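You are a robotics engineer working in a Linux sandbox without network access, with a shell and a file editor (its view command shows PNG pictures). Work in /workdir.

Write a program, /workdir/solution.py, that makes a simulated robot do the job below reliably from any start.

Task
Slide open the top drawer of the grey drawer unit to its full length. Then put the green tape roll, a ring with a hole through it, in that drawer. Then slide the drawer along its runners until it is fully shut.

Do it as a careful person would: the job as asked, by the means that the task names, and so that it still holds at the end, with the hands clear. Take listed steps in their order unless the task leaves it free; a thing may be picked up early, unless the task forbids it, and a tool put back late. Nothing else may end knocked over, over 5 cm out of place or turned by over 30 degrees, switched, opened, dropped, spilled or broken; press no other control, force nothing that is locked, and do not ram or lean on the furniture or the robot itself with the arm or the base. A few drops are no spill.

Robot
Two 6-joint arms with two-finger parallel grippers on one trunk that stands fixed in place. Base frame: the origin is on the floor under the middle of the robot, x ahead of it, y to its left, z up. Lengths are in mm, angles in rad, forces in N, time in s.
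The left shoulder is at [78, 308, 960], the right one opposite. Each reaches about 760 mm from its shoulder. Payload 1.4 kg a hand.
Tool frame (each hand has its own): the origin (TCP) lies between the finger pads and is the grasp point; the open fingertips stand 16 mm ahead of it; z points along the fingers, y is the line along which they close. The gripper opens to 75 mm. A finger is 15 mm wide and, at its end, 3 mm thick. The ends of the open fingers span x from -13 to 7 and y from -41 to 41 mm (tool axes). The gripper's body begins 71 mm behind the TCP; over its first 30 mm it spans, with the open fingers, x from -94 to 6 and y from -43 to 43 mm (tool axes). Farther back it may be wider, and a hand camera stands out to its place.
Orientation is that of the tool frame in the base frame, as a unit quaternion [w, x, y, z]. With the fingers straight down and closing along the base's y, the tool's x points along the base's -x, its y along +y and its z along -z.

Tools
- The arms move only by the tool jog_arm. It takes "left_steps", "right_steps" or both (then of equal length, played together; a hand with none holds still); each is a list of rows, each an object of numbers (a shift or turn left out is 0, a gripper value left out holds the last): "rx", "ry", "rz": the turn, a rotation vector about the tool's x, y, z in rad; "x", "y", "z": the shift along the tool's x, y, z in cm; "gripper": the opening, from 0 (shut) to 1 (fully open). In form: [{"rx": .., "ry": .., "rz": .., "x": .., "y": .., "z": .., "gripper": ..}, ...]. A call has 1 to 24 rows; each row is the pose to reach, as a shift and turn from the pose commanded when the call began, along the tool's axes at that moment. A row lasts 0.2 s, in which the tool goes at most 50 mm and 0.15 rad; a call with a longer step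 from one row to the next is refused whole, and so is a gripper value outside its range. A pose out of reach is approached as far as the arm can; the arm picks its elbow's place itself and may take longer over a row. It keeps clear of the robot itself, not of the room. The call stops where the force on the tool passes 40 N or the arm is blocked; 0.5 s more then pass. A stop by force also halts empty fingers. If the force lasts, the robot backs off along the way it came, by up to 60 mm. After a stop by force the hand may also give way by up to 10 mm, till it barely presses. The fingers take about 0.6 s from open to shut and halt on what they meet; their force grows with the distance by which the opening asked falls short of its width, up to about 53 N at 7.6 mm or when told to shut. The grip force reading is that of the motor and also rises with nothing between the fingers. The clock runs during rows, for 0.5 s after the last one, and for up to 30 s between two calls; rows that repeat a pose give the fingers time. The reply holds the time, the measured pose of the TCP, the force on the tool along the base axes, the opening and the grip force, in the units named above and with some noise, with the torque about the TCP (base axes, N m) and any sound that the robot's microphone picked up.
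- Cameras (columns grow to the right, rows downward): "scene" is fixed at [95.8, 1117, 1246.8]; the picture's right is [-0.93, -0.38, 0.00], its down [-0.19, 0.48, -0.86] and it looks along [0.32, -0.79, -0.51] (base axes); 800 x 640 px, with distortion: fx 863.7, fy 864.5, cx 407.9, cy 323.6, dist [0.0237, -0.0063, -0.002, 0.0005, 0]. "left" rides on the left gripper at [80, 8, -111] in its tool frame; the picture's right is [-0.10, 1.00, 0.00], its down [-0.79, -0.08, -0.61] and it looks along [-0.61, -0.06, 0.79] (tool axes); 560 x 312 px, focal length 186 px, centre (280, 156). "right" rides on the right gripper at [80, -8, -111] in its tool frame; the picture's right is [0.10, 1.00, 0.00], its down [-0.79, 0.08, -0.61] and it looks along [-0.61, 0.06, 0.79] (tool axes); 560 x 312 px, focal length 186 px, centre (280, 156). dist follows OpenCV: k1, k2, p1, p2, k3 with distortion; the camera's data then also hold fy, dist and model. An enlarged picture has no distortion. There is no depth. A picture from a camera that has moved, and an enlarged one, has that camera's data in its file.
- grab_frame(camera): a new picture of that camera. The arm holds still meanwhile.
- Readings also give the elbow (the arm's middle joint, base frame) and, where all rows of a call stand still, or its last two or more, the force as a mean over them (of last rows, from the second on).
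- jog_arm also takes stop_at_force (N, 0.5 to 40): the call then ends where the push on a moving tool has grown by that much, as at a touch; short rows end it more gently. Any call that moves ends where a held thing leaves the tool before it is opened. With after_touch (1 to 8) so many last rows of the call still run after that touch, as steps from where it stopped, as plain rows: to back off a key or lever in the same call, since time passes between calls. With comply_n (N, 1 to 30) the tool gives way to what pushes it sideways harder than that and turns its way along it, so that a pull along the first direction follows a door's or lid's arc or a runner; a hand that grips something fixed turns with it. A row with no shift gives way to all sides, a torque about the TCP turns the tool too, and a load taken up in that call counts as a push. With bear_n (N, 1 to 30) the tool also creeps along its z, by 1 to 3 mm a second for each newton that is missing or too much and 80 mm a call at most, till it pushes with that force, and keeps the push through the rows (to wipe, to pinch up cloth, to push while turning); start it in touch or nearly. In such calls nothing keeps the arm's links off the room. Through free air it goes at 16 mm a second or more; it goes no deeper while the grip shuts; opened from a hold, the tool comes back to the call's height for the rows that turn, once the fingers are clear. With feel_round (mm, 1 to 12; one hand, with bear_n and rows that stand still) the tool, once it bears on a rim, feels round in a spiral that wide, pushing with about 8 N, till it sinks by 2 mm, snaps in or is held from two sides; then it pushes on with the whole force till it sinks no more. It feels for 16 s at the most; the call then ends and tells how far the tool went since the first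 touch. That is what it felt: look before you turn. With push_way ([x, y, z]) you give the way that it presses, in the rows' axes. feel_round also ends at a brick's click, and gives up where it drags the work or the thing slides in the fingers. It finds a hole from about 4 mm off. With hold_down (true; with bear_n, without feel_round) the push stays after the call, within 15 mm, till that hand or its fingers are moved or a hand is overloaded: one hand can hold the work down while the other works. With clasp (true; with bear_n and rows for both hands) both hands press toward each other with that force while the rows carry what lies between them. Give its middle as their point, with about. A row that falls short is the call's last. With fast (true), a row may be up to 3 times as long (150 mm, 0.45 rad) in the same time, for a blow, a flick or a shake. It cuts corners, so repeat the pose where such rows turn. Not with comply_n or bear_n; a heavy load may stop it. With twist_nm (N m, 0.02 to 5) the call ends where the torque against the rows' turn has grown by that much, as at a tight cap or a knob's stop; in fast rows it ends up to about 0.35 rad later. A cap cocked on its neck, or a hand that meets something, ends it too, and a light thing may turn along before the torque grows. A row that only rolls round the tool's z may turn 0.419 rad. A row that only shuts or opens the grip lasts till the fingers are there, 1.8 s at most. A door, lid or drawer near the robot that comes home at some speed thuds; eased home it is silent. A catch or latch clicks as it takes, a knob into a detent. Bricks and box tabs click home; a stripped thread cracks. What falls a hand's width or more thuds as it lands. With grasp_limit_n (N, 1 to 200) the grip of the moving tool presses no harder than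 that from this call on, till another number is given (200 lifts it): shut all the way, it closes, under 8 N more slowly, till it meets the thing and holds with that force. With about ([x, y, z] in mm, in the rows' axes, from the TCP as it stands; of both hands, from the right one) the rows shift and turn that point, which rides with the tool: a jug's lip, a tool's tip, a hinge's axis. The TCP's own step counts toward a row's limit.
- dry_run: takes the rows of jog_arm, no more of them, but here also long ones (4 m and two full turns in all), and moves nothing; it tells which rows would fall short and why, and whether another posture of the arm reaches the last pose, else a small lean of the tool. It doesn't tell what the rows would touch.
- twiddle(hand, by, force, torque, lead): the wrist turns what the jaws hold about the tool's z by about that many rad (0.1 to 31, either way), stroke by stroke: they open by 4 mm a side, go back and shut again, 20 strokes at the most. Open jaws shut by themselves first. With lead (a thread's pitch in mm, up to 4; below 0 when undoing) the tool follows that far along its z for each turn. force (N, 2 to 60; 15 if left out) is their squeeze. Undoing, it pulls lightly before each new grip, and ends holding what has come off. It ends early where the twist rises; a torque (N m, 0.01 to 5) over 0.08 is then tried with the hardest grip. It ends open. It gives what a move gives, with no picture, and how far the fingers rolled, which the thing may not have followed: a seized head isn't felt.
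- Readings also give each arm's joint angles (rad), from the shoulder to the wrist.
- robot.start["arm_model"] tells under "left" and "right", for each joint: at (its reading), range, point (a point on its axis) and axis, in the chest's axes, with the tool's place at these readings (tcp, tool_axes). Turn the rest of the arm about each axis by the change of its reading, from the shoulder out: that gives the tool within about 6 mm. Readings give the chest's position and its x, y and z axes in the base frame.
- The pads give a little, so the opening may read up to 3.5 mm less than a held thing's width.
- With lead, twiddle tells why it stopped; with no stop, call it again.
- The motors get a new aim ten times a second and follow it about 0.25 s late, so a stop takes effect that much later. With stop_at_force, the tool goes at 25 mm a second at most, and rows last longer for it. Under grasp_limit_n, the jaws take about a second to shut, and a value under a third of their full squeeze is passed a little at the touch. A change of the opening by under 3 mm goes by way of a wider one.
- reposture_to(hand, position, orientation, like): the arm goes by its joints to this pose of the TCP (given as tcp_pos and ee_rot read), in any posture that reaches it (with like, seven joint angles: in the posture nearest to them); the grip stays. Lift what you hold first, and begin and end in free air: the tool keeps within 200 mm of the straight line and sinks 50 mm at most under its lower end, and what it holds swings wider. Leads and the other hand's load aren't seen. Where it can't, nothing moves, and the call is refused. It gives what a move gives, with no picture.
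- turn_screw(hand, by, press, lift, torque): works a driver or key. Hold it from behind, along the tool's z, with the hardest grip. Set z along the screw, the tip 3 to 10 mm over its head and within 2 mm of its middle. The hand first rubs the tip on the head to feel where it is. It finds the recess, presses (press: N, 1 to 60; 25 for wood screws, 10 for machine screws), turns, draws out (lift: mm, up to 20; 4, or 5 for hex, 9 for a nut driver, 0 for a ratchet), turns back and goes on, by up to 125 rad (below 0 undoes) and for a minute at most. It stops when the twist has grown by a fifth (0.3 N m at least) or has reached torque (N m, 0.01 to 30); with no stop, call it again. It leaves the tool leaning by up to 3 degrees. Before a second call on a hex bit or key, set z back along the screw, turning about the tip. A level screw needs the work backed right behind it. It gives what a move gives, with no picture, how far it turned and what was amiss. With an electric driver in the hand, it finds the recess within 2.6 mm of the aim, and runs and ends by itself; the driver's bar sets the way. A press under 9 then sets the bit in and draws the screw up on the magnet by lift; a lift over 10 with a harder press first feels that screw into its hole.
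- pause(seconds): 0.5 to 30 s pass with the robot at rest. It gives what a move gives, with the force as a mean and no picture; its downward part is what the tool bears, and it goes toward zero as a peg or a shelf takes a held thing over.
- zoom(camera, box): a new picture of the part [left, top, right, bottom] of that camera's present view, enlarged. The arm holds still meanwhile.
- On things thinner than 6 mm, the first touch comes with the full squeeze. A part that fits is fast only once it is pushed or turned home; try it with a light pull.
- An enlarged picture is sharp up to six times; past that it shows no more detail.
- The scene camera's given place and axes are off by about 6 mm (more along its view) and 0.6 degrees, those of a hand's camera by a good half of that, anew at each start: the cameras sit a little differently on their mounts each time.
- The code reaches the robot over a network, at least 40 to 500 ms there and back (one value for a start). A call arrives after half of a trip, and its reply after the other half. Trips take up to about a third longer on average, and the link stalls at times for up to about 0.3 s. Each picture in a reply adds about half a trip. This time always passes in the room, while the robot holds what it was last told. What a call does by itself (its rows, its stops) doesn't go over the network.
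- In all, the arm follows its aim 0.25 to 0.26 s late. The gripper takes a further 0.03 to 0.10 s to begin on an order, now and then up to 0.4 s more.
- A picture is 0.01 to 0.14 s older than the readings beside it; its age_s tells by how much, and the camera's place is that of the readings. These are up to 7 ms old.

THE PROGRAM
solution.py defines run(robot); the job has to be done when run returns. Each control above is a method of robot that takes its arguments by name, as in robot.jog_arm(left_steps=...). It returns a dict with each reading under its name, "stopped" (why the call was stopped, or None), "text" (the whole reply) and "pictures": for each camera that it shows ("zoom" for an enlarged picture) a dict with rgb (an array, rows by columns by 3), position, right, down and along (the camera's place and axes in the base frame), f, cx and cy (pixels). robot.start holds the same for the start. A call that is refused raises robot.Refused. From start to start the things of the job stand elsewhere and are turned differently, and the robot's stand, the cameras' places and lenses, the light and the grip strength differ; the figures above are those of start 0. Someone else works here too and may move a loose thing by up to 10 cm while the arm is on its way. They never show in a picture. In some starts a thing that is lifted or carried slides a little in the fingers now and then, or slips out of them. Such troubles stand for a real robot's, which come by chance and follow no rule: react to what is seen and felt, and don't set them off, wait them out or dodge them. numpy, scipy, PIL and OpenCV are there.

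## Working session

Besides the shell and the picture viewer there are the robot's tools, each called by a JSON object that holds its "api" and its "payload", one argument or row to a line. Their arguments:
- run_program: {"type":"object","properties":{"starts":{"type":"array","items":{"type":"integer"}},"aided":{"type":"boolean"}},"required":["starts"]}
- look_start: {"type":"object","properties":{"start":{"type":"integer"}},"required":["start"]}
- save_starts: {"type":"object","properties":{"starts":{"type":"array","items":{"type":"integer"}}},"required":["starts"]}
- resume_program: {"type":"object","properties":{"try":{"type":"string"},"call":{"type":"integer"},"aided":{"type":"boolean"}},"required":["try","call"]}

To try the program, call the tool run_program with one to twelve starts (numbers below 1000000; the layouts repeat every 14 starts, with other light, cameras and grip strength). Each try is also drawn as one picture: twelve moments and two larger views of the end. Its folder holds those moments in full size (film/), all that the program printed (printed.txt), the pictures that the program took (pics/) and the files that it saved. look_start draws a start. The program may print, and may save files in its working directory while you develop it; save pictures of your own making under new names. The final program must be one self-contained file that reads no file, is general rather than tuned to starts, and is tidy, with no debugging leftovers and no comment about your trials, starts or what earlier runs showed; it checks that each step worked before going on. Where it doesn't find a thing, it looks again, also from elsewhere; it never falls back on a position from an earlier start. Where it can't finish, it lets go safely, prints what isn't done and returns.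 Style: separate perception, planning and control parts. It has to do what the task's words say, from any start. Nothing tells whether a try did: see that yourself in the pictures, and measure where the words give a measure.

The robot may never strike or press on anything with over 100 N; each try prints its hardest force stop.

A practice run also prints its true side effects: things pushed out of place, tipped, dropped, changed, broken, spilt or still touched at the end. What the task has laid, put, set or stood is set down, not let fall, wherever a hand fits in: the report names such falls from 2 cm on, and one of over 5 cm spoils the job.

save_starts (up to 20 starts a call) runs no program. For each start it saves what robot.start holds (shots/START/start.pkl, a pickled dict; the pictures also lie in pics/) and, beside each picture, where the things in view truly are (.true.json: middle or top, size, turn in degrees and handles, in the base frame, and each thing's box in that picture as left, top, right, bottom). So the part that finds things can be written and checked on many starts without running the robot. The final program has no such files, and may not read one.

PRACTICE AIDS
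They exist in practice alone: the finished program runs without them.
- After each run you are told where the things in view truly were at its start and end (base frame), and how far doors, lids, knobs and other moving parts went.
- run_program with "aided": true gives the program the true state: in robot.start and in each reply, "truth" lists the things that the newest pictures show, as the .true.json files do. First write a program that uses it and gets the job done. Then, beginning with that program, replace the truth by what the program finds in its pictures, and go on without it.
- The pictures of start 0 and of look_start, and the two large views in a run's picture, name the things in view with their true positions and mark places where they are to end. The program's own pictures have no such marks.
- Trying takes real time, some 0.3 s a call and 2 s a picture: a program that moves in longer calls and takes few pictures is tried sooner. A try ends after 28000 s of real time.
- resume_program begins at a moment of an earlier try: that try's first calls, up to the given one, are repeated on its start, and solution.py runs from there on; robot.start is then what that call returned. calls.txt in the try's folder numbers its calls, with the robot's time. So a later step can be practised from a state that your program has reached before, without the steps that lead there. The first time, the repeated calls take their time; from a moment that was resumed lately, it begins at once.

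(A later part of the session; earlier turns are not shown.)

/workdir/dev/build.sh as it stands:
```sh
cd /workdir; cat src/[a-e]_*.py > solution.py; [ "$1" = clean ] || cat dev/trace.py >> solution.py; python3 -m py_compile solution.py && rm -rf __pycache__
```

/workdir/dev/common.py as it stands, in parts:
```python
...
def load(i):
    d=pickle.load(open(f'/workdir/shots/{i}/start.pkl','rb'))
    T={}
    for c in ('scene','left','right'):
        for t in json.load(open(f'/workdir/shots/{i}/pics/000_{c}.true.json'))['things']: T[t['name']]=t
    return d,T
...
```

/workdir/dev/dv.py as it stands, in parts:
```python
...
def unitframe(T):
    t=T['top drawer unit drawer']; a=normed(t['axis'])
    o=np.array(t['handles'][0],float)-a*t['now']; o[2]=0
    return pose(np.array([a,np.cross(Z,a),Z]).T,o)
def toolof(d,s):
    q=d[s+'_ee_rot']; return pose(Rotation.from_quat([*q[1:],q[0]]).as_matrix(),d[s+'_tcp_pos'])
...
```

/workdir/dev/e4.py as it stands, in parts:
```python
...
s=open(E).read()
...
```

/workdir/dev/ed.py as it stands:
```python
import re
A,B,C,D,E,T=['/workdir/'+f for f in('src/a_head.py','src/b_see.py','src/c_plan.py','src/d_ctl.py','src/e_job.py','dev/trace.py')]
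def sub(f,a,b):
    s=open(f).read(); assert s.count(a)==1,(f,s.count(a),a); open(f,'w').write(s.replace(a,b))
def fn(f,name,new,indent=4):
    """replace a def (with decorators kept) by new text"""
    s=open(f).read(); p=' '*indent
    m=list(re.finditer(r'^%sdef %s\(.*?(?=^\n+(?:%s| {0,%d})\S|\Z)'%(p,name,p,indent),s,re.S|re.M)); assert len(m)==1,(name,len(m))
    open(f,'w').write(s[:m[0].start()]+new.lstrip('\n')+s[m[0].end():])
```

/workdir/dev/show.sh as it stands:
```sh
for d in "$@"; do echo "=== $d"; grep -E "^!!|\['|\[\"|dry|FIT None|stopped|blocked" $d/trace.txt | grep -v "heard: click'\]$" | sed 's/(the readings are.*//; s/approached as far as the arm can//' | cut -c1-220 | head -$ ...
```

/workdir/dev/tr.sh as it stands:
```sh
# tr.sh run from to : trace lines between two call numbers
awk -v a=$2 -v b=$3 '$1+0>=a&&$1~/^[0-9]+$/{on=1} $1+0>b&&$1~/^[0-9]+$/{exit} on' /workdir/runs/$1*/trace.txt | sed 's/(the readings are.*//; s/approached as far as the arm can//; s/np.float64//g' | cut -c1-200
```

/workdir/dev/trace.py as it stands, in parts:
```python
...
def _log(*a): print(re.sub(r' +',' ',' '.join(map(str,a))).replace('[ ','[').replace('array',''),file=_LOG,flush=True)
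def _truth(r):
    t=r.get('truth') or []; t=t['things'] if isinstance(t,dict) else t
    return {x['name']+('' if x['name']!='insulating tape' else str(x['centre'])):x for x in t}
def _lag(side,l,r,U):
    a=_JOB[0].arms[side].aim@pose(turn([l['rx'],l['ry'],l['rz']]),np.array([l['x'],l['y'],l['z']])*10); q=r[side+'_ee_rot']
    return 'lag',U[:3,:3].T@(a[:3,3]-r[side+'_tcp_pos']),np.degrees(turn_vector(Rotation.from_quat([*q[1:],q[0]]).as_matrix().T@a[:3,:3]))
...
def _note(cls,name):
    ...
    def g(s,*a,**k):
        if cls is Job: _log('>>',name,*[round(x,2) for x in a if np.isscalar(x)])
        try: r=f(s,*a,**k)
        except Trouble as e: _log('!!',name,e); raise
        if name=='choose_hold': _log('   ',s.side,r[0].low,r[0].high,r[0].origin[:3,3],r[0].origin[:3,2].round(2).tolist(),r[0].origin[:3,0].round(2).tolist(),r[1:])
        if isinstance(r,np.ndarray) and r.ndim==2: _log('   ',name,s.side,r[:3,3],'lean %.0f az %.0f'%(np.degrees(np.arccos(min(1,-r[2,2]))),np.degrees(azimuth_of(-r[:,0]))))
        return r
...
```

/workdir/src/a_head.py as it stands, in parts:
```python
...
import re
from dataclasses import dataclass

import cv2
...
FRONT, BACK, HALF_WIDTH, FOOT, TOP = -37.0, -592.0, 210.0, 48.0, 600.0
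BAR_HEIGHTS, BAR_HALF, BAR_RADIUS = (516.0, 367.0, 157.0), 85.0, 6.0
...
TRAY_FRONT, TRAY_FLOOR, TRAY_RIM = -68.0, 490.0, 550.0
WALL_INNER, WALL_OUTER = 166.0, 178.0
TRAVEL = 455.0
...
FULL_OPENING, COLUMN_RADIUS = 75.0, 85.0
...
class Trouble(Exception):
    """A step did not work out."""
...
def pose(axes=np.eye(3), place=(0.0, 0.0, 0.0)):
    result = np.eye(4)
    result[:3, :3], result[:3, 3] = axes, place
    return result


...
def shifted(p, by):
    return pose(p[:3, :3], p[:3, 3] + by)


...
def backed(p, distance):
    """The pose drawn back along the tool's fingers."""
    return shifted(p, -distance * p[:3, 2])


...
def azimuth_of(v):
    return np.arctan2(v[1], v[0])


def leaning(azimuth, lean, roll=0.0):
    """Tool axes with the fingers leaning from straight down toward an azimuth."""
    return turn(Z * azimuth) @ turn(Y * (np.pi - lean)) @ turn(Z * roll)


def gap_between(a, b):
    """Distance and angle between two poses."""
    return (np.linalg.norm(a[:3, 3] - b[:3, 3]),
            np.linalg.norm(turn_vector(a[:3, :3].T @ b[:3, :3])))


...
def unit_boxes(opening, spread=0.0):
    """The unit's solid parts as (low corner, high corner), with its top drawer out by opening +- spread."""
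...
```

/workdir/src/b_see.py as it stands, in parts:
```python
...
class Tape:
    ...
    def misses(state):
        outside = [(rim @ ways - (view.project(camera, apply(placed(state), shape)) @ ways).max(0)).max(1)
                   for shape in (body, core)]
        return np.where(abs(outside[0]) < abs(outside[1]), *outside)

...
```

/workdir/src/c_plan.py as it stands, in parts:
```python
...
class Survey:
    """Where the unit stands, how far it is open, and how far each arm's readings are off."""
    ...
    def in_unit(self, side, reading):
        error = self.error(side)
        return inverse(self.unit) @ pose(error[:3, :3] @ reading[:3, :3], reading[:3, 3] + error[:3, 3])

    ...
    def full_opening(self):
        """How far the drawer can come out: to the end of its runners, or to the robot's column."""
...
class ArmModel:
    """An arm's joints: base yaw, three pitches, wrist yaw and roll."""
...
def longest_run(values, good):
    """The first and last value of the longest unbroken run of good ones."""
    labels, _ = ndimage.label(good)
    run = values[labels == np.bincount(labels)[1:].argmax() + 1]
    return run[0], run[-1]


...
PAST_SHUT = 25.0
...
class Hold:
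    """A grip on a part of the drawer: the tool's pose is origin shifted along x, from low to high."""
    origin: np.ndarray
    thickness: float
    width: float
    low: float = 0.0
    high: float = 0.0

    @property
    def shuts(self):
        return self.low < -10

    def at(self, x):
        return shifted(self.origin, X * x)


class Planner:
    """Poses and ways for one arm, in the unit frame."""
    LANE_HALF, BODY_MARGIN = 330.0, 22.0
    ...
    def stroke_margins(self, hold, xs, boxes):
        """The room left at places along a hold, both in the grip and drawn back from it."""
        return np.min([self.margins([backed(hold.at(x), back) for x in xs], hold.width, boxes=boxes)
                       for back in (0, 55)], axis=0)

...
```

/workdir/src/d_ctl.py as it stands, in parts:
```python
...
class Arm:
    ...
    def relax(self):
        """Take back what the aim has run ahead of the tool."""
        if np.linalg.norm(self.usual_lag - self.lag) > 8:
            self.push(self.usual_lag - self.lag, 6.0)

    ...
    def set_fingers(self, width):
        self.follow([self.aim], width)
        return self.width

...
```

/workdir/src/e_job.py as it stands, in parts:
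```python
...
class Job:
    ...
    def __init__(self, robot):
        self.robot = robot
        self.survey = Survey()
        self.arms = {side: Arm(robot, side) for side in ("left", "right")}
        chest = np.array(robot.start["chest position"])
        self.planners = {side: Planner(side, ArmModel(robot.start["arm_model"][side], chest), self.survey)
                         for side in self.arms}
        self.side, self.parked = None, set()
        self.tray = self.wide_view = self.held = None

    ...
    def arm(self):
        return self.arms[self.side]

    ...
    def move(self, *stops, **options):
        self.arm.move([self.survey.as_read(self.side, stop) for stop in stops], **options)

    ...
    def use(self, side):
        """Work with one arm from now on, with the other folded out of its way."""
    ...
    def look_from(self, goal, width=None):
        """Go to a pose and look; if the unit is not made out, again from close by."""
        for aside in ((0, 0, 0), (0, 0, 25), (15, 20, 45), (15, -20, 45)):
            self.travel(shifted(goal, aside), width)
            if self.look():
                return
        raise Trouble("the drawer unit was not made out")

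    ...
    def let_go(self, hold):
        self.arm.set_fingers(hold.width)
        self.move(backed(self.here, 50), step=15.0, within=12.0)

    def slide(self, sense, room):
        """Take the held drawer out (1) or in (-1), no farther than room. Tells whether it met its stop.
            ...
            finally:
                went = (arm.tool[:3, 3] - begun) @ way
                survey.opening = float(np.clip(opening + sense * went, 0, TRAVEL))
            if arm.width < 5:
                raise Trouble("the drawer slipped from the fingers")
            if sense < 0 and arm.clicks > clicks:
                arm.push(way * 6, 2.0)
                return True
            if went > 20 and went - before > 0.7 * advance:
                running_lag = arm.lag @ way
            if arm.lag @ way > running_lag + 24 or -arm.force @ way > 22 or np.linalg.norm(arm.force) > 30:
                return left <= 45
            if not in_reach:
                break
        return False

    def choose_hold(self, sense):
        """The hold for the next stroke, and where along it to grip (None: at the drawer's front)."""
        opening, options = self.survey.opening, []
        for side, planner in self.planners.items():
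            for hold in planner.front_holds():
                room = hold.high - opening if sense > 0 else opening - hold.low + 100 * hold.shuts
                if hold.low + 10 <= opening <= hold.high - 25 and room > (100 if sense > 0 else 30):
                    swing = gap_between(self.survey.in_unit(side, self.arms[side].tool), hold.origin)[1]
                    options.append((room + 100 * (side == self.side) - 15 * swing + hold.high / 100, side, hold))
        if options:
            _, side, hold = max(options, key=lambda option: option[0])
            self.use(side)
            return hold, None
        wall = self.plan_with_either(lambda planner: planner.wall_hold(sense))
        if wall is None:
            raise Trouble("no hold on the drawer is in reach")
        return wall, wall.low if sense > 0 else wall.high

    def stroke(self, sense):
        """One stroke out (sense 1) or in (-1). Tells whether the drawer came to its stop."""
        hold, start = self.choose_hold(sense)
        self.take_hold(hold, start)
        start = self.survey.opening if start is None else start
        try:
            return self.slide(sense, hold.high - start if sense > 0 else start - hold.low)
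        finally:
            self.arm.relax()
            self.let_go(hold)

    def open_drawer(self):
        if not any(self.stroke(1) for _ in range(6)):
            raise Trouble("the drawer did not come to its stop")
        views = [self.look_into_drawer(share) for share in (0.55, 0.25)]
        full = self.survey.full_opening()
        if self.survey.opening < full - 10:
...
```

```bash
cd /workdir && sh dev/show.sh runs/015_* | cut -c1-260 | awk '/===/{n=0} n++<7'; grep -n -A28 ">> stroke -1" runs/015_start4/trace.txt | head -60 | sed 's/np.float64//g' | cut -c1-260; cat dev/t3.py dev/t5.py
```

```text
=== runs/015_start1
103 dry ort: row 2 (row 2: the arm would meet the robot's body; short by 67.0 mm and 0.0 rad; no clear posture rea
104 dry ort: row 2 (row 2: the arm would meet the robot's body; short by 72.0 mm and 0.0 rad; no clear posture rea
105 dry ort: row 2 (row 2: the arm would meet the robot's body; short by 49.0 mm and 0.0 rad; no clear posture rea
106 dry ort: row 2 (row 2: the arm would meet the robot's body; short by 38.0 mm and 0.0 rad; no clear posture rea
107 dry ort: row 2 (row 2: the arm would meet the robot's body; short by 65.0 mm and 0.0 rad; no clear posture rea
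108 dry ort: row 3 (row 3: the arm would meet the robot's body; short by 70.0 mm and 0.0 rad; no clear posture rea
=== runs/015_start10
47 t81 l 2 [200.1 168.4 533.2] lag [-3.9 7.2 4.7] [-0.1 -0.3 -0.1] F [0 3 -3] w 52.2 ['left hand out of reach, : row 2 (row 2: the arm is stretched; short by 8.0 mm and 0.0 rad)']
96 dry ort: row 2 (row 2: the arm would meet the robot's body; short by 69.0 mm and 0.0 rad; no clear posture rea
97 dry ort: row 2 (row 2: the arm would meet the robot's body; short by 52.0 mm and 0.0 rad; no clear posture rea
98 dry ort: row 2 (row 2: the arm would meet the robot's body; short by 74.0 mm and 0.0 rad; no clear posture rea
99 dry ort: row 2 (row 2: the arm would meet the robot's body; short by 40.0 mm and 0.0 rad; no clear posture rea
100 dry ort: row 3 (row 3: the arm would meet the robot's body; short by 71.0 mm and 0.0 rad; no clear posture rea
=== runs/015_start13
48 t84 l 4 [190. 166.7 554.7] lag [-9.1 3.4 -24.9] [-0.4 -0.3 -0.1] F [0 -2 2] w 51.9 ['left hand out of reach, : row 2 (row 2: the arm is stretched; short by 7.0 mm and 0.0 rad)']
49 t85 l 3 [189.1 169. 555.5] lag [-8.7 5.3 -24.1] [-0.8 -0.2 0. ] F [0 -1 2] w 51.9 ['left hand out of reach, : row 1 (row 1: the arm is stretched; short by 6.0 mm and 0.0 rad)']
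!! take_hold the left arm did not reach its goal
!! stroke the left arm did not reach its goal
107 dry ort: row 2 (row 2: the arm would meet the robot's body; short by 53.0 mm and 0.0 rad; no clear posture rea
108 dry ort: row 2 (row 2: the arm would meet the robot's body; short by 40.0 mm and 0.0 rad; no clear posture rea
=== runs/015_start4
100 dry ort: row 2 (row 2: the arm would meet the robot's body; short by 60.0 mm and 0.0 rad; no clear posture rea
101 dry ort: row 2 (row 2: the arm would meet the robot's body; short by 66.0 mm and 0.0 rad; no clear posture rea
102 dry ort: row 2 (row 2: the arm would meet the robot's body; short by 40.0 mm and 0.0 rad; no clear posture rea
103 dry ort: row 2 (row 2: the arm would meet the robot's body; short by 31.0 mm and 0.0 rad; no clear posture rea
104 dry ort: row 2 (row 2: the arm would meet the robot's body; short by 52.0 mm and 0.0 rad; no clear posture rea
105 dry ort: row 3 (row 3: the arm would meet the robot's body; short by 64.0 mm and 0.0 rad; no clear posture rea
=== runs/015_start5
93 dry ort: row 2 (row 2: the arm would meet the robot's body; short by 53.0 mm and 0.0 rad; no clear posture rea
94 dry ort: row 2 (row 2: the arm would meet the robot's body; short by 40.0 mm and 0.0 rad; no clear posture rea
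95 dry ort: row 2 (row 2: the arm would meet the robot's body; short by 64.0 mm and 0.0 rad; no clear posture rea
96 dry ort: row 2 (row 2: the arm would meet the robot's body; short by 37.0 mm and 0.0 rad; no clear posture rea
97 dry ort: row 2 (row 2: the arm would meet the robot's body; short by 28.0 mm and 0.0 rad; no clear posture rea
98 dry ort: row 2 (row 2: the arm would meet the robot's body; short by 77.0 mm and 0.0 rad; no clear posture rea
=== runs/015_start8
98 dry ort: row 2 (row 2: the arm would meet the robot's body; short by 66.0 mm and 0.0 rad; no clear posture rea
99 dry ort: row 2 (row 2: the arm would meet the robot's body; short by 69.0 mm and 0.0 rad; no clear posture rea
100 dry ort: row 2 (row 2: the arm would meet the robot's body; short by 45.0 mm and 0.0 rad; no clear posture rea
101 dry ort: row 2 (row 2: the arm would meet the robot's body; short by 35.0 mm and 0.0 rad; no clear posture rea
102 dry ort: row 2 (row 2: the arm would meet the robot's body; short by 79.0 mm and 0.0 rad; no clear posture rea
103 dry ort: row 2 (row 2: the arm would meet the robot's body; short by 59.0 mm and 0.0 rad; no clear posture rea
110:>> stroke -1
111->> choose_hold -1
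112-97 t147 l 11 [-33.3 -167.3 842. ] lag [-3.1 1.1 6.1] [-0.1 -1. -0. ] F [2 0 -2] w 75.0 
113-98 t149 l 9 [64.4 -273.4 1002.1] lag [2.8 -0.8 1.8] [0.1 -0.1 -0.6] F [-4 2 0] w 75.0 
114-99 t151 r 7 [303.5 7.8 902.7] lag [-0.3 -1.1 -2.3] [0.1 0.1 0.2] F [10 2 -2] w 75.0 
115- right 260.0 495.0 [-52.5 60. 546. ] [-0.0, 0.0, -1.0] [0.0, -1.0, -0.0] (None,)
116->> take_hold
117-100 dry ort: row 2 (row 2: the arm would meet the robot's body; short by 60.0 mm and 0.0 rad; no clear posture rea
118-101 dry ort: row 2 (row 2: the arm would meet the robot's body; short by 66.0 mm and 0.0 rad; no clear posture rea
119-102 dry ort: row 2 (row 2: the arm would meet the robot's body; short by 40.0 mm and 0.0 rad; no clear posture rea
120-103 dry ort: row 2 (row 2: the arm would meet the robot's body; short by 31.0 mm and 0.0 rad; no clear posture rea
121-104 dry ort: row 2 (row 2: the arm would meet the robot's body; short by 52.0 mm and 0.0 rad; no clear posture rea
122-105 dry ort: row 3 (row 3: the arm would meet the robot's body; short by 64.0 mm and 0.0 rad; no clear posture rea
123-106 dry ort: row 2 (row 2: the arm would meet the robot's body; short by 26.0 mm and 0.0 rad; no clear posture rea
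124-107 dry ort: row 2 (row 2: the arm would meet the robot's body; short by 77.0 mm and 0.0 rad; no clear posture rea
125-!! take_hold no clear way for the right arm
126-!! stroke no clear way for the right arm
127:>> stroke -1
128->> choose_hold -1
129- right 260.0 495.0 [-52.5 60. 546. ] [-0.0, 0.0, -1.0] [0.0, -1.0, -0.0] (None,)
130->> take_hold
131-108 dry ort: row 2 (row 2: the arm would meet the robot's body; short by 60.0 mm and 0.0 rad; no clear posture rea
132-109 dry ort: row 2 (row 2: the arm would meet the robot's body; short by 66.0 mm and 0.0 rad; no clear posture rea
133-110 dry ort: row 2 (row 2: the arm would meet the robot's body; short by 40.0 mm and 0.0 rad; no clear posture rea
134-111 dry ort: row 2 (row 2: the arm would meet the robot's body; short by 31.0 mm and 0.0 rad; no clear posture rea
135-112 dry ort: row 2 (row 2: the arm would meet the robot's body; short by 52.0 mm and 0.0 rad; no clear posture rea
136-113 dry ort: row 3 (row 3: the arm would meet the robot's body; short by 64.0 mm and 0.0 rad; no clear posture rea
137-114 dry ort: row 2 (row 2: the arm would meet the robot's body; short by 26.0 mm and 0.0 rad; no clear posture rea
138-115 dry ort: row 2 (row 2: the arm would meet the robot's body; short by 77.0 mm and 0.0 rad; no clear posture rea
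139-!! take_hold no clear way for the right arm
140-!! stroke no clear way for the right arm
141:>> stroke -1
142->> choose_hold -1
143- right 260.0 495.0 [-52.5 60. 546. ] [-0.0, 0.0, -1.0] [0.0, -1.0, -0.0] (None,)
144->> take_hold
145-116 dry ort: row 2 (row 2: the arm would meet the robot's body; short by 60.0 mm and 0.0 rad; no clear posture rea
146-117 dry ort: row 2 (row 2: the arm would meet the robot's body; short by 66.0 mm and 0.0 rad; no clear posture rea
147-118 dry ort: row 2 (row 2: the arm would meet the robot's body; short by 40.0 mm and 0.0 rad; no clear posture rea
148-119 dry ort: row 2 (row 2: the arm would meet the robot's body; short by 31.0 mm and 0.0 rad; no clear posture rea
149-120 dry ort: row 2 (row 2: the arm would meet the robot's body; short by 52.0 mm and 0.0 rad; no clear posture rea
150-121 dry ort: row 3 (row 3: the arm would meet the robot's body; short by 64.0 mm and 0.0 rad; no clear posture rea
151-122 dry ort: row 2 (row 2: the arm would meet the robot's body; short by 26.0 mm and 0.0 rad; no clear posture rea
152-123 dry ort: row 2 (row 2: the arm would meet the robot's body; short by 77.0 mm and 0.0 rad; no clear posture rea
153-!! take_hold no clear way for the right arm
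154-!! stroke no clear way for the right arm
155:>> stroke -1
156->> choose_hold -1
157- right 260.0 495.0 [-52.5 60. 546. ] [-0.0, 0.0, -1.0] [0.0, -1.0, -0.0] (None,)
158->> take_hold
159-124 dry ort: row 2 (row 2: the arm would meet the robot's body; short by 60.0 mm and 0.0 rad; no clear posture rea
160-125 dry ort: row 2 (row 2: the arm would meet the robot's body; short by 66.0 mm and 0.0 rad; no clear posture rea
161-126 dry ort: row 2 (row 2: the arm would meet the robot's body; short by 40.0 mm and 0.0 rad; no clear posture rea
162-127 dry ort: row 2 (row 2: the arm would meet the robot's body; short by 31.0 mm and 0.0 rad; no clear posture rea
163-128 dry ort: row 2 (row 2: the arm would meet the robot's body; short by 52.0 mm and 0.0 rad; no clear posture rea
164-129 dry ort: row 3 (row 3: the arm would meet the robot's body; short by 64.0 mm and 0.0 rad; no clear posture rea
165-130 dry ort: row 2 (row 2: the arm would meet the robot's body; short by 26.0 mm and 0.0 rad; no clear posture rea
166-131 dry ort: row 2 (row 2: the arm would meet the robot's body; short by 77.0 mm and 0.0 rad; no clear posture rea
167-!! take_hold no clear way for the right arm
168-!! stroke no clear way for the right arm
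169->> clear_hand
from dv import *
ln=lambda p:None if p is None else int(round(np.degrees(np.arccos(min(1,-p[2,2])))))
for i in [int(x) for x in sys.argv[1:]] or (0,2,3,7,9):
    d,T=load(i); U=unitframe(T); sv=Survey(); sv.unit=U; full=sv.opening=sv.full_opening()
    c=apply(inverse(U),T['insulating tape']['centre'])
    print(i,'yaw',round(np.degrees(azimuth_of(U[:,0]))),'tape',c,'full',round(sv.opening))
    for s in('left','right'):
        P=Planner(s,ArmModel(d['arm_model'][s],np.array(d['chest position'])),sv)
        sv.opening=full
        hs=P.front_holds()
        W=lambda w:w and (int(w.low),int(w.high),int(w.origin[1,3]),round(w.origin[0,0]),float(round(w.origin[0,2],1)))
        wc=P.wall_hold(-1); sv.opening=330; wo=P.wall_hold(1)
        print('   ',s,[(int(h.low),int(h.high),ln(h.origin)) for h in hs if h.thickness<20 and h.origin[1,0]>0][:6],'front',[(int(h.low),int(h.high),int(h.origin[1,3]),round(h.origin[1,0])) for h in hs if h.thickness>20],'wall out',W(wo),'in',W(wc))
from dv import *
for i in [int(x) for x in sys.argv[1:]] or (0,2,3,7,9):
    d,T=load(i); U=unitframe(T); sv=Survey(); sv.unit=U; full=sv.full_opening()
    s='left' if abs(U[1,0])>.3 else 'right'
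    P=Planner(s,ArmModel(d['arm_model'][s],np.array(d['chest position'])),sv)
    home=sv.in_unit(s,toolof(d,s))
    h=max([h for h in P.handle_holds() if h.low<=-10],key=lambda h:h.high)
    def go(name,a,b,w):
        t=time.time(); st=next(P.ways(a,b,w),None); t=time.time()-t
        print(i,name,a[:3,3].round(),None if st is None else [p[:3,3].round() for p in st],'%.2f'%t)
    go('home-handle',home,backed(h.at(0),130),75)
    sv.opening=h.high-25; w=P.wall_hold(1)
    go('handle-wall',backed(h.at(sv.opening),50),backed(w.at(w.low),55),52)
    sv.opening=full; tv=P.tray_view(200)
    go('wall-tv',backed(w.at(w.high-20),50),tv,52)
    w=P.wall_hold(-1)
    go('tv-wall',tv,backed(w.at(w.high),55),52)
    sv.opening=h.high-25
    go('wall-handle',backed(w.at(w.low+20),50),backed(h.at(sv.opening),55),52)
    sv.opening=0
    go('handle-home',backed(h.at(0),50),home,75)
```

```bash
cd /workdir/dev && python3 t3.py 0 2 3 7 9 12; cd ..; for r in 015_start13 015_start4; do grep -E "^ (left|right) [-0-9]|>> (stroke|slide)" runs/$r/trace.txt | head -7| sed 's/np.float64//g'; done; sh dev/tr.sh 015_start13 22 66
```

```text
0 yaw -135 tape [-215.7 -171.8  609. ] full 455
    left [] front [(90, 310, -120, -1), (90, 370, -60, -1), (90, 415, 0, -1), (90, 455, 60, -1), (235, 410, 120, -1)] wall out (100, 255, -172, 1, 0.2) in (100, 255, -172, 1, 0.2)
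    right [] front [(275, 340, -60, -1), (260, 430, 0, -1), (265, 385, 60, 1), (260, 490, 60, -1), (260, 465, 120, 1), (260, 515, 120, -1)] wall out (205, 450, 172, 1, -0.2) in (205, 350, 172, 1, -0.2)
2 yaw -135 tape [-367.  -87.  609.] full 413
    left [] front [(90, 260, -120, -1), (90, 320, -60, -1), (90, 365, 0, -1), (90, 405, 60, -1), (190, 355, 120, -1)] wall out (100, 205, -172, 1, 0.2) in (100, 205, -172, 1, 0.2)
    right [] front [(225, 290, -60, -1), (210, 380, 0, -1), (215, 335, 60, 1), (210, 440, 60, -1), (210, 415, 120, 1), (210, 500, 120, -1)] wall out (155, 440, 172, 1, -0.2) in (155, 305, 172, 1, -0.2)
3 yaw -135 tape [-121.6  -90.5  609. ] full 434
    left [] front [(90, 260, -120, -1), (90, 320, -60, -1), (90, 380, 0, -1), (90, 420, 60, -1), (95, 455, 120, -1)] wall out (110, 440, 172, 1, -0.0) in (70, 330, 172, 1, -0.2)
    right [] front [(270, 355, 0, -1), (285, 290, 60, 1), (260, 440, 60, -1), (265, 400, 120, 1), (260, 500, 120, -1)] wall out (205, 440, 172, 1, -0.2) in (205, 330, 172, 1, -0.2)
7 yaw 180 tape [-183.   26.  609.] full 433
    left [] front [(110, 335, -120, -1), (160, 320, -60, -1), (225, 310, 0, -1)] wall out (85, 330, -172, 1, -0.0) in (85, 330, -172, 1, -0.0)
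    right [(15, 195, 20), (0, 175, 25), (-15, 155, 30), (-25, 135, 35), (-25, 115, 40), (-25, 100, 45)] front [(255, 295, -120, 1), (180, 320, -60, 1), (125, 330, 0, 1), (90, 335, 60, 1), (90, 175, 60, -1), (90, 335, 120, 1), (90, 315, 120, -1)] wall out (100, 375, 172, 1, 0.2) in (85, 330, 172, 1, -0.0)
9 yaw 180 tape [-128.  -57.  609.] full 455
    left [] front [(200, 375, -120, -1), (265, 360, -60, -1)] wall out (130, 380, -172, 1, -0.0) in (80, 330, -172, 1, -0.2)
    right [(30, 250, 20), (15, 230, 25), (0, 210, 30), (-10, 190, 35), (-20, 175, 40), (-25, 155, 45)] front [(240, 365, -120, 1), (185, 375, -60, 1), (145, 385, 0, 1), (105, 205, 0, -1), (115, 385, 60, 1), (90, 345, 60, -1), (95, 385, 120, 1), (90, 385, 120, -1)] wall out (85, 380, 172, 1, -0.0) in (85, 350, 172, 1, -0.0)
12 yaw 180 tape [-134.  -24.  609.] full 455
    left [] front [(200, 375, -120, -1), (265, 360, -60, -1)] wall out (130, 380, -172, 1, -0.0) in (80, 330, -172, 1, -0.2)
    right [(30, 250, 20), (15, 230, 25), (0, 210, 30), (-10, 190, 35), (-20, 175, 40), (-25, 155, 45)] front [(240, 365, -120, 1), (185, 375, -60, 1), (145, 385, 0, 1), (105, 205, 0, -1), (115, 385, 60, 1), (90, 345, 60, -1), (95, 385, 120, 1), (90, 385, 120, -1)] wall out (85, 380, 172, 1, -0.0) in (85, 350, 172, 1, -0.0)
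>> stroke 1
 left -25.0 295.0 [0. 0. 516.] [-0.34, 0.0, -0.94] [0.0, -1.0, -0.0] (None,)
>> slide 1 294.94
>> stroke 1
 left 105.0 455.0 [-52.5 60. 546. ] [-0.0, 0.0, -1.0] [0.0, -1.0, -0.0] (None,)
>> slide 1 190.95
>> stroke 1
>> stroke 1
 left -25.0 295.0 [0. 0. 516.] [-0.34, 0.0, -0.94] [0.0, -1.0, -0.0] (None,)
>> slide 1 295.01
>> stroke 1
 left 90.0 465.0 [-52.5 60. 546. ] [-0.0, 0.0, -1.0] [0.0, -1.0, -0.0] (None,)
>> slide 1 197.19
>> stroke 1
22 t48 l 1 [221.9 56.8 644.1] lag [1. 7.7 6.8] [0.2 -1. 0.2] F [1 -1 -1] w 65.9 
23 FIT score 83 share 0.77 open 266.2 true 268.8 chg [-1.9 0.6 1.3] [-3.9 12.1 -1.7 -8.8] yaw -134.0 mount [-3.3 -1.2 -0.7]
25 t50 l 2 [216.9 75.4 614.7] lag [-2.4 -7.7 -6.9] [0.4 0.5 -0. ] F [1 0 2] w 65.9 
26 t51 l 1 [213.5 56.8 598.8] lag [-2.2 -4.5 -4.7] [0.1 0.5 -0. ] F [1 4 -1] w 65.9 
27 FIT score 72 share 0.70 open 264.1 true 268.8 chg [-1.4 0.1 -0.5] [-1.6 1.1 3.8 -2.1] yaw -134.7 mount [-3.3 -1.2 -0.7]
28 t53 l 3 [211.2 57. 574.1] lag [-1.8 -1.6 -4.8] [0.4 0. -0.2] F [0 -3 4] w 65.9 
29 t54 l 1 [210.7 62.6 573.7] lag [-1. -4.2 -4.5] [0.4 0.5 -0.2] F [0 -4 3] w 65.9 
30 t56 l 4 [211.5 56.7 545.9] lag [-0.9 -0.8 -4.4] [0.3 -0. -0. ] F [0 -4 3] w 65.9 
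31 t57 l 1 [212.3 58. 545.8] lag [-1.7 -2.2 -4.3] [-0. 0.2 -0. ] F [0 0 2] w 30.2 
32 t58 l 2 [213. 57.8 546.1] lag [-0.4 4. 1.5] [0. -0. -0.2] F [1 -5 1] w 30.2 
>> slide 1 190.95
33 t62 l 17 [362.9 58.4 548.4] lag [10.6 3.4 -0.8] [0.8 -0.8 0.2] F [-5 -6 4] w 30.0 
34 t64 l 5 [373.7 58.6 548.8] lag [11.8 3.2 -1.2] [0.8 -0.9 0.2] F [-6 -5 3] w 30.0 
35 t66 l 5 [382.9 58.5 548.9] lag [14.5 3.2 -1.3] [0.9 -0.8 0.2] F [-6 -4 3] w 30.0 
36 t67 l 3 [390.1 58.6 549.1] lag [13.8 3.2 -1.5] [0.9 -0.8 0.1] F [-7 -3 2] w 30.0 
37 t68 l 3 [387.7 59.3 549.2] lag [2.6 3. 1.7] [0.8 -0.8 0.3] F [3 6 -5] w 30.0 
38 t70 l 1 [387.7 58.7 549. ] lag [2.6 3.6 1.9] [0.9 -0.8 0.3] F [-2 -2 1] w 66.1 
39 t71 l 4 [388.9 59.5 596. ] lag [1.4 2.8 4.9] [0.2 -0.2 -0.2] F [0 4 -3] w 66.1 
>> stroke 1
>> choose_hold 1
 left 185.0 340.0 [0. 172. 536.] [-0.2, 0.0, -0.98] [0.98, -0.0, -0.2] ((185.0),)
>> take_hold 185.0
41 t77 l 18 [199. 176.2 597.1] lag [-2.9 -0.5 -5.4] [0.1 -0.4 -0.3] F [2 -10 4] w 51.9 
42 t78 l 1 [196.3 179.1 593.7] lag [-3.2 -7.6 -9.2] [-0.8 -0.2 0. ] F [0 4 -1] w 51.9 
43 t79 l 1 [196.5 163.4 581.2] lag [-3.8 1.7 -0.1] [0.5 -0.4 -0.1] F [0 3 -1] w 51.9 
44 t80 l 1 [195. 172.9 589.6] lag [-2.7 -1. -1.5] [-0.1 -0.3 0.1] F [0 0 -1] w 51.9 
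45 FIT score 79 share 0.79 open 441.2 true 441.2 chg [3.6 -0.9 -0.3] [8.1 -9.7 11.7 0. ] yaw -135.0 mount [-3.3 -1.2 -0.7]
46 t82 l 4 [191.5 174.5 568.5] lag [-3.7 -3.4 -6.6] [-1. -0.3 0. ] F [0 0 2] w 51.9 
47 t83 l 1 [190.9 170.5 563. ] lag [-4.1 -2. -6.2] [-0.5 -0.3 -0.1] F [1 -1 2] w 51.9 
48 t84 l 4 [190. 166.7 554.7] lag [-9.1 3.4 -24.9] [-0.4 -0.3 -0.1] F [0 -2 2] w 51.9 ['left hand out of reach, : row 2 (row 2: the arm is stretched; short by 7.0 mm and 0.0 rad)']
49 t85 l 3 [189.1 169. 555.5] lag [-8.7 5.3 -24.1] [-0.8 -0.2 0. ] F [0 -1 2] w 51.9 ['left hand out of reach, : row 1 (row 1: the arm is stretched; short by 6.0 mm and 0.0 rad)']
!! take_hold the left arm did not reach its goal
!! stroke the left arm did not reach its goal
>> stroke 1
>> choose_hold 1
 left 100.0 270.0 [0. -172. 536.] [0.2, -0.0, -0.98] [0.98, -0.0, 0.2] ((100.0),)
>> take_hold 100.0
51 t90 l 13 [83.2 -172.1 590.3] lag [4.6 1.5 -0.3] [-0.6 1.3 -0.3] F [1 -1 2] w 51.9 
52 t91 l 1 [88.5 -173.6 590. ] lag [0.5 1.6 -0.1] [0. -0.2 -0.2] F [0 -1 2] w 51.9 
53 FIT score 56 share 0.58 open 441.2 true 441.3 chg [-1.3 1.6 0.8] [-0. 6.1 -5.7 0. ] yaw -134.6 mount [-3.3 -1.2 -0.7]
54 t93 l 2 [99.5 -171.8 563.9] lag [-4.5 1.4 -0.6] [0.2 -1. 0.3] F [1 0 4] w 51.9 
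55 t94 l 1 [93.4 -171.5 562.4] lag [-3.5 0.9 0.4] [-0.1 -0.7 0.1] F [1 -1 2] w 51.9 
56 t95 l 4 [100. -173.8 537.5] lag [-3.5 2.7 -1.2] [0.2 -1.2 0. ] F [0 -1 3] w 51.9 
57 t97 l 1 [99.8 -172.2 537.3] lag [-3.2 1.1 -1. ] [0.2 -1. 0.3] F [0 0 2] w 12.1 
>> slide 1 170.0
58 t98 l 5 [106.5 -173.1 537.3] lag [2. 2. -1.] [0.6 -0.8 0.4] F [-5 1 1] w 12.0 
59 t100 l 5 [116.3 -173.3 537.5] lag [4.2 2.2 -1.2] [0.6 -0.2 0.4] F [-6 2 0] w 12.0 
60 t102 l 5 [117.3 -173. 537. ] lag [15.2 1.9 -0.7] [0.8 1.8 0.4] F [-9 -1 4] w 12.1 
61 t103 l 5 [118. -172.7 536.7] lag [25.6 1.6 -0.4] [0.8 3.2 0.4] F [-12 -6 8] w 12.0 
62 t105 l 4 [118.9 -172.6 536.3] lag [34.2 1.5 0. ] [0.9 4.9 0.3] F [-13 -6 9] w 12.1 
63 t106 l 4 [119.6 -172.5 536.1] lag [42.3 1.4 0.2] [0.9 6.6 0.4] F [-14 -9 11] w 12.0 
64 t108 l 4 [120.3 -172.4 535.7] lag [49.7 1.3 0.6] [1.3 8.5 0.4] F [-16 -11 11] w 12.1 
65 t109 l 3 [120.9 -172.2 535.3] lag [55.9 1.1 1. ] [1.8 9.8 0.4] F [-16 -12 14] w 12.2 
66 t110 l 3 [121.5 -172.1 535. ] lag [62. 1. 1.3] [2.1 11.3 0.4] F [-18 -13 16] w 12.1 
```

```bash
cd /workdir/dev && python3 - <<'EOF'
from ed import *
sub(C,'''    """A grip on a part of the drawer: the tool's pose is origin shifted along x, from low to high."""
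    origin: np.ndarray
    thickness: float
    width: float
    low: float = 0.0
    high: float = 0.0

    @property
    def shuts(self):
        return self.low < -10

''','''    """A grip on a part of the drawer: the tool's pose is origin shifted along x, from low to high.

    It is taken at start; if that is None, at the drawer's opening.
    """
    origin: np.ndarray
    thickness: float
    width: float
    low: float = 0.0
    high: float = 0.0
    start: float | None = None
    worth: float = 0.0

''')
fn(C,'front_holds','''
    def front_holds(self, sense, tool):
        """The grips on the handle's bar and over the drawer's front that give a stroke out (1) or in (-1)."""
        rolls = (-np.pi / 2, np.pi / 2)
        holds = [Hold(pose(leaning(np.pi, lean, roll), Z * BAR_HEIGHTS[0]), 2 * BAR_RADIUS, 38.0)
                 for lean in np.radians(np.arange(20, 56, 5)) for roll in rolls]
        holds += [Hold(pose(leaning(np.pi, 0.0, roll), ((FRONT + TRAY_FRONT) / 2, y, TRAY_RIM - 4)),
                       FRONT - TRAY_FRONT, 66.0) for y in (-120.0, -60.0, 0.0, 60.0, 120.0) for roll in rolls]
        openings, opening = np.arange(-PAST_SHUT, TRAVEL + 61, 5.0), self.survey.opening
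        for hold in holds:
            on_bar = hold.origin[0, 3] == 0
            margins = self.stroke_margins(hold, openings, unit_boxes(0.0, 0.0 if on_bar else 20.0))
            good = np.where(on_bar & (openings < 0), np.isfinite(margins), margins >= 0)
            if not good.any():
                continue
            hold.low, hold.high = longest_run(openings, good)
            room = hold.high - opening if sense > 0 else opening - hold.low + 100 * (hold.low < -10)
            if hold.low + 10 <= opening <= hold.high - 25 and room > (100 if sense > 0 else 30):
                hold.worth = 150 + room + hold.high / 100 - 15 * gap_between(tool, hold.origin)[1]
                yield hold
''')
fn(C,'wall_hold','''
    def wall_holds(self, sense):
        """The grips on the side walls of the tray that give a stroke out (1) or in (-1)."""
        xs, opening = np.arange(0.0, TRAVEL, 5.0), self.survey.opening
        wanted = self.survey.full_opening() - opening + 60 if sense > 0 else opening
        for y, azimuth, lean in itertools.product((-1, 1), (np.pi, 0.0), (0.0, 0.2, -0.2)):
            origin = pose(leaning(azimuth, lean), (0, y * (WALL_INNER + WALL_OUTER) / 2, TRAY_RIM - 14))
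            hold = Hold(origin, WALL_OUTER - WALL_INNER, 52.0)
            follows = self.stroke_margins(hold, xs, unit_boxes(2 * TRAVEL) + 10 * X) >= 0
            if not follows.any():
                continue
            hold.low, hold.high = longest_run(xs, follows)
            grips = self.stroke_margins(hold, xs, unit_boxes(opening, 20.0)) >= 0
            starts = xs[grips & (xs >= hold.low) & (xs <= min(hold.high, TRAY_FRONT + opening - 35))]
            if not len(starts):
                continue
            hold.start = starts[abs(starts - (hold.low + hold.high - sense * wanted) / 2).argmin()]
            if hold.room(sense, hold.start) > 40:
                hold.worth = min(hold.room(sense, hold.start), wanted + 30) / 3 - 25 * abs(lean) - 10 * (azimuth == 0)
                yield hold

    def holds(self, sense, tool):
        return [*self.front_holds(sense, tool), *self.wall_holds(sense)]
''')
sub(C,'''    def at(self, x):
        return shifted(self.origin, X * x)
''','''    def at(self, x):
        return shifted(self.origin, X * x)

    def room(self, sense, x):
        return self.high - x if sense > 0 else x - self.low
''')
fn(E,'take_hold','''
    def take_hold(self, hold):
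        """Grip the drawer. Gives the place along the hold where that was."""
        survey = self.survey

        def place():
            return survey.opening if hold.start is None else hold.start

        if self.side not in survey.errors:
            options = [backed(hold.at(place()), distance) for distance in (130, 110, 90, 70)]
            self.look_from(options[np.minimum(self.planner.margins(options), 10).argmax()], FULL_OPENING)
        if hold.start is None and survey.opening_doubt > 5:
            self.look_from(shifted(backed(hold.at(place()), 55), Z * 45), hold.width)
            survey.opening_doubt = 4.0
        self.look_from(backed(hold.at(place()), 55), hold.width)
        try:
            self.move(backed(hold.at(place()), 28), step=12.0, within=3.0)
            self.move(hold.at(place()), step=8.0, within=4.0)
            if not 7 < self.arm.set_fingers(0.0) < hold.thickness + 6:
                raise Trouble("the grip on the drawer missed")
        except Trouble:
            self.let_go(hold)
            raise
        self.arm.relax()
        return place()
''')
fn(E,'choose_hold','''
    def choose_hold(self, sense):
        """The best hold for a stroke. The working arm comes first, a spot that gave trouble last."""
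        options = [(hold.worth + 800 * (side == self.side) - 500 * self.misses[side, *hold.origin[:3, 3]], side, hold)
                   for side, planner in self.planners.items()
                   for hold in planner.holds(sense, self.survey.in_unit(side, self.arms[side].tool))]
        if not options:
            raise Trouble("no hold on the drawer is in reach")
        return max(options, key=lambda option: option[0])[1:]
''')
fn(E,'stroke','''
    def stroke(self, sense):
        """One stroke out (sense 1) or in (-1). Tells whether the drawer came to its stop."""
        side, hold = self.choose_hold(sense)
        try:
            self.use(side)
            place = self.take_hold(hold)
        except Trouble:
            self.misses[side, *hold.origin[:3, 3]] += 1
            raise
        try:
            return self.slide(sense, hold.room(sense, place))
        finally:
            self.arm.relax()
            self.let_go(hold)
''')
sub(E,'''        self.side, self.parked = None, set()
''','''        self.side, self.parked, self.misses = None, set(), Counter()
''')
sub(E,'if went > 20 and went - before','if went > 10 and went - before')
sub(A,'''from dataclasses import dataclass
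''','''from collections import Counter
from dataclasses import dataclass
''')
sub(T,"_log('   ',s.side,r[0].low,r[0].high,r[0].origin[:3,3],r[0].origin[:3,2].round(2).tolist(),r[0].origin[:3,0].round(2).tolist(),r[1:])","_log('   HOLD',r[0],r[1].low,r[1].high,r[1].origin[:3,3],r[1].origin[:3,2].round(2).tolist(),r[1].origin[:3,0].round(2).tolist(),r[1].start)")
EOF
python3 --version
cat > t3.py <<'EOF'
from dv import *
ln=lambda p:None if p is None else int(round(np.degrees(np.arccos(min(1,-p[2,2])))))
for i in [int(x) for x in sys.argv[1:]] or (0,2,3,7,9):
    d,T=load(i); U=unitframe(T); sv=Survey(); sv.unit=U; full=sv.full_opening()
    print(i,'yaw',round(np.degrees(azimuth_of(U[:,0]))),'full',round(full))
    Ps={s:Planner(s,ArmModel(d['arm_model'][s],np.array(d['chest position'])),sv) for s in('left','right')}
    side=None
    for sense in (1,-1):
        for k in range(6):
            t=time.time()
            o=[(h.worth+800*(s==side),s,h) for s in Ps for h in Ps[s].holds(sense,sv.in_unit(s,toolof(d,s)))]
            if not o: print('   none'); break
            _,side,h=max(o,key=lambda e:e[0]); x=sv.opening if h.start is None else h.start; room=h.room(sense,x)
            print('   ',sense,'at %.0f'%sv.opening,side,h.origin[:3,3],ln(h.origin),h.low,h.high,h.start,'%.1fs'%(time.time()-t))
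            new=sv.opening+sense*(room-(20 if sense>0 else 5)); sv.opening=np.clip(new,0,full)
            if new>full+20 or new<0: break
EOF
python3 t3.py
```

```text
Python 3.13.15
0 yaw -135 full 455
    1 at 0 left [  0.   0. 516.] 20 -25.0 295.0 None 2.0s
    1 at 275 left [-52.5  60.  546. ] 0 90.0 455.0 None 1.9s
    1 at 435 left [   0. -172.  536.] 0 85.0 205.0 105.0 1.5s
    -1 at 455 left [   0. -172.  536.] 11 100.0 255.0 255.0 1.7s
    -1 at 305 left [-52.5  60.  546. ] 0 90.0 455.0 None 1.9s
    -1 at 95 left [  0.   0. 516.] 20 -25.0 295.0 None 1.7s
2 yaw -135 full 413
    1 at 0 left [  0.   0. 516.] 20 -25.0 245.0 None 1.3s
    1 at 225 left [-52.5  60.  546. ] 0 90.0 405.0 None 1.4s
    1 at 385 left [   0. -172.  536.] 11 100.0 205.0 110.0 1.3s
    -1 at 413 left [   0. -172.  536.] 11 100.0 205.0 205.0 1.3s
    -1 at 313 left [-52.5  60.  546. ] 0 90.0 405.0 None 1.3s
    -1 at 95 left [  0.   0. 516.] 20 -25.0 245.0 None 1.3s
3 yaw -135 full 434
    1 at 0 left [  0.   0. 516.] 20 -25.0 255.0 None 1.5s
    1 at 235 left [-52.5 120.  546. ] 0 95.0 455.0 None 1.3s
    1 at 434 left [  0. 172. 536.] 0 110.0 440.0 245.0 1.4s
    -1 at 434 left [  0. 172. 536.] 11 70.0 410.0 330.0 1.4s
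    -1 at 179 left [  0.   0. 516.] 20 -25.0 255.0 None 1.4s
7 yaw 180 full 433
    1 at 0 right [  0.   0. 516.] 30 -15.0 155.0 None 1.6s
    1 at 135 right [-52.5  60.  546. ] 0 90.0 335.0 None 1.5s
    1 at 315 right [  0. 172. 536.] 0 85.0 330.0 120.0 1.3s
    -1 at 433 right [  0. 172. 536.] 0 85.0 330.0 330.0 1.3s
    -1 at 193 right [-52.5  60.  546. ] 0 90.0 335.0 None 1.5s
    -1 at 95 right [  0.   0. 516.] 35 -25.0 135.0 None 1.2s
9 yaw 180 full 455
    1 at 0 right [  0.   0. 516.] 35 -10.0 190.0 None 1.3s
    1 at 170 right [-52.5 120.  546. ] 0 90.0 385.0 None 1.7s
    1 at 365 right [  0. 172. 536.] 0 85.0 380.0 155.0 1.7s
    -1 at 455 right [  0. 172. 536.] 0 85.0 380.0 350.0 1.4s
    -1 at 195 right [  0.   0. 516.] 25 15.0 230.0 None 1.4s
    -1 at 20 right [  0.   0. 516.] 25 -25.0 90.0 None 1.5s
```

```bash
cd /workdir/dev && python3 - <<'EOF'
from ed import *
sub(E,'self.misses[side, *hold.origin[:3, 3]], side, hold)','self.misses[side, hold.spot], side, hold)')
sub(E,'self.misses[side, *hold.origin[:3, 3]] += 1','self.misses[side, hold.spot] += 1')
sub(C,'''    def at(self, x):
        return shifted(self.origin, X * x)
''','''    @property
    def spot(self):
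        return tuple(self.origin[:3, 3])

    def at(self, x):
        return shifted(self.origin, X * x)
''')
EOF
cd ..; sh dev/build.sh
```

```text
(no output)
```

{"api": "run_program", "payload": {
  "starts": [18,16,23,17],
  "aided": true
}}

```text
start 18: the program ran to its end; ended at 235 s after 166 calls; force stops 0; side effects: none; picture: runs/016_start18/film.png
truly, at the start (base frame, mm): top drawer unit drawer middle [647.0, 435.0, 503.0], slid to 0.0 (shut 0.0, open 455.0); insulating tape middle [549.0, 534.0, 609.0], turned -94.0 degrees; pliers middle [158.0, 615.0, 758.0], turned 15.0 degrees; parts scale middle [-7.0, 467.0, 759.0], turned -45.0 degrees; test key middle [267.0, 755.0, 769.0], slid to -0.0 (shut 0.0, open 2.0); cell tester middle [233.0, 763.0, 759.0], turned -45.0 degrees; pencil middle [322.0, 781.0, 754.0], turned -37.0 degrees; small cube middle [64.0, 750.0, 770.0], turned -42.0 degrees; small cube middle [-7.0, 707.0, 770.0], turned -59.0 degrees
truly, at the end (base frame, mm): top drawer unit drawer middle [647.0, 435.0, 503.0], slid to 0.0 (shut 0.0, open 455.0); pliers middle [158.0, 615.0, 758.0], turned 15.0 degrees; parts scale middle [-7.0, 467.0, 759.0], turned -45.0 degrees; test key middle [267.0, 755.0, 769.0], slid to -0.0 (shut 0.0, open 2.0); cell tester middle [233.0, 763.0, 759.0], turned -45.0 degrees; pencil middle [322.0, 781.0, 754.0], turned -37.0 degrees; small cube middle [64.0, 750.0, 770.0], turned -42.0 degrees; small cube middle [-7.0, 707.0, 770.0], turned -59.0 degrees; pen pot middle [410.0, 820.0, 799.0], turned -45.0 degrees
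truly, parts that move: top drawer unit drawer slides from 0 (shut) to 455 (open) mm: 0 at the start, 0 to 455 on the way, 0 at the end; test key slides from 0 (shut) to 2 (open) mm: -0 at the start, -0 to -0 on the way, -0 at the end; middle drawer unit drawer slides from 0 (shut) to 455 (open) mm: 0 at the start, 0 to 0 on the way, 0 at the end
Done: find the drawer unit
Done: open the top drawer fully
  the roll is not where it was seen
  the roll is not where it was seen
Done: put the green tape roll in the drawer
Done: shut the drawer

start 16: the program ran to its end; ended at 259 s after 152 calls; force stops 0; side effects: none; picture: runs/016_start16/film.png
truly, at the start (base frame, mm): top drawer unit drawer middle [611.0, 399.0, 503.0], slid to 0.0 (shut 0.0, open 455.0); insulating tape middle [639.0, 550.0, 609.0], turned -12.0 degrees; pliers middle [123.0, 580.0, 758.0], turned 15.0 degrees; test key middle [232.0, 720.0, 769.0], slid to -0.0 (shut 0.0, open 2.0); pencil middle [286.0, 746.0, 754.0], turned -37.0 degrees; cell tester middle [197.0, 728.0, 759.0], turned -45.0 degrees; pen pot middle [375.0, 785.0, 799.0], turned -45.0 degrees; tester contact middle [166.0, 736.0, 763.0], slid to -0.0 (shut 0.0, open 3.0); parts scale middle [-42.0, 431.0, 759.0], turned -45.0 degrees
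truly, at the end (base frame, mm): top drawer unit drawer middle [611.0, 399.0, 503.0], slid to -0.0 (shut 0.0, open 455.0); pliers middle [123.0, 580.0, 758.0], turned 15.0 degrees; test key middle [232.0, 720.0, 769.0], slid to -0.0 (shut 0.0, open 2.0); pencil middle [286.0, 746.0, 754.0], turned -37.0 degrees; cell tester middle [197.0, 728.0, 759.0], turned -45.0 degrees; pen pot middle [375.0, 785.0, 799.0], turned -45.0 degrees; tester contact middle [166.0, 736.0, 763.0], slid to -0.0 (shut 0.0, open 3.0); parts scale middle [-42.0, 431.0, 759.0], turned -45.0 degrees
truly, parts that move: top drawer unit drawer slides from 0 (shut) to 455 (open) mm: 0 at the start, 0 to 414.5 on the way, -0 at the end; test key slides from 0 (shut) to 2 (open) mm: -0 at the start, -0 to -0 on the way, -0 at the end; tester contact slides from 0 (shut) to 3 (open) mm: -0 at the start, -0 to -0 on the way, -0 at the end; middle drawer unit drawer slides from 0 (shut) to 455 (open) mm: 0 at the start, 0 to 0 on the way, 0 at the end
Done: find the drawer unit
  the drawer's front is against the robot's column, about 409 of 455 mm out
Done: open the top drawer fully
Done: put the green tape roll in the drawer
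Done: shut the drawer

start 23: the program ran to its end; ended at 274 s after 154 calls; force stops 0; side effects: none; picture: runs/016_start23/film.png
truly, at the start (base frame, mm): top drawer unit drawer middle [815.0, -100.0, 503.0], slid to 0.0 (shut 0.0, open 455.0); insulating tape middle [702.0, -43.0, 609.0], turned -52.0 degrees; parts scale tare button middle [289.0, 330.0, 769.0], slid to -0.0 (shut 0.0, open 2.0); parts scale middle [375.0, 385.0, 759.0], turned -90.0 degrees; pliers middle [597.0, 373.0, 758.0], turned -30.0 degrees
truly, at the end (base frame, mm): top drawer unit drawer middle [815.0, -100.0, 503.0], slid to 0.0 (shut 0.0, open 455.0); insulating tape middle [1006.0, -160.0, 500.0], turned -64.0 degrees; parts scale tare button middle [289.0, 330.0, 769.0], slid to -0.0 (shut 0.0, open 2.0); parts scale middle [375.0, 385.0, 759.0], turned -90.0 degrees; pliers middle [597.0, 373.0, 758.0], turned -30.0 degrees
truly, parts that move: top drawer unit drawer slides from 0 (shut) to 455 (open) mm: 0 at the start, 0 to 455 on the way, 0 at the end; parts scale tare button slides from 0 (shut) to 2 (open) mm: -0 at the start, -0 to -0 on the way, -0 at the end; middle drawer unit drawer slides from 0 (shut) to 455 (open) mm: 0 at the start, 0 to 0 on the way, 0 at the end
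Done: find the drawer unit
Done: open the top drawer fully
Done: put the green tape roll in the drawer
Done: shut the drawer

start 17: the program ran to its end; ended at 193 s after 122 calls; force stops 0; side effects: none; picture: runs/016_start17/film.png
truly, at the start (base frame, mm): top drawer unit drawer middle [611.0, 470.0, 503.0], slid to 0.0 (shut 0.0, open 455.0); insulating tape middle [463.0, 451.0, 609.0], turned -106.0 degrees; pliers middle [123.0, 651.0, 758.0], turned 15.0 degrees; parts scale middle [-43.0, 502.0, 759.0], turned -45.0 degrees; test key middle [232.0, 791.0, 769.0], slid to -0.0 (shut 0.0, open 2.0)
truly, at the end (base frame, mm): top drawer unit drawer middle [611.0, 470.0, 503.0], slid to 0.0 (shut 0.0, open 455.0); insulating tape middle [554.0, 433.0, 500.0], turned -46.0 degrees; pliers middle [123.0, 651.0, 758.0], turned 15.0 degrees; parts scale middle [-43.0, 502.0, 759.0], turned -45.0 degrees; test key middle [232.0, 791.0, 769.0], slid to -0.0 (shut 0.0, open 2.0)
truly, parts that move: top drawer unit drawer slides from 0 (shut) to 455 (open) mm: 0 at the start, 0 to 434.5 on the way, 0 at the end; test key slides from 0 (shut) to 2 (open) mm: -0 at the start, -0 to -0 on the way, -0 at the end; middle drawer unit drawer slides from 0 (shut) to 455 (open) mm: 0 at the start, 0 to 0 on the way, 0 at the end
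Done: find the drawer unit
  the drawer's front is against the robot's column, about 437 of 455 mm out
Done: open the top drawer fully
Done: put the green tape roll in the drawer
Done: shut the drawer
```

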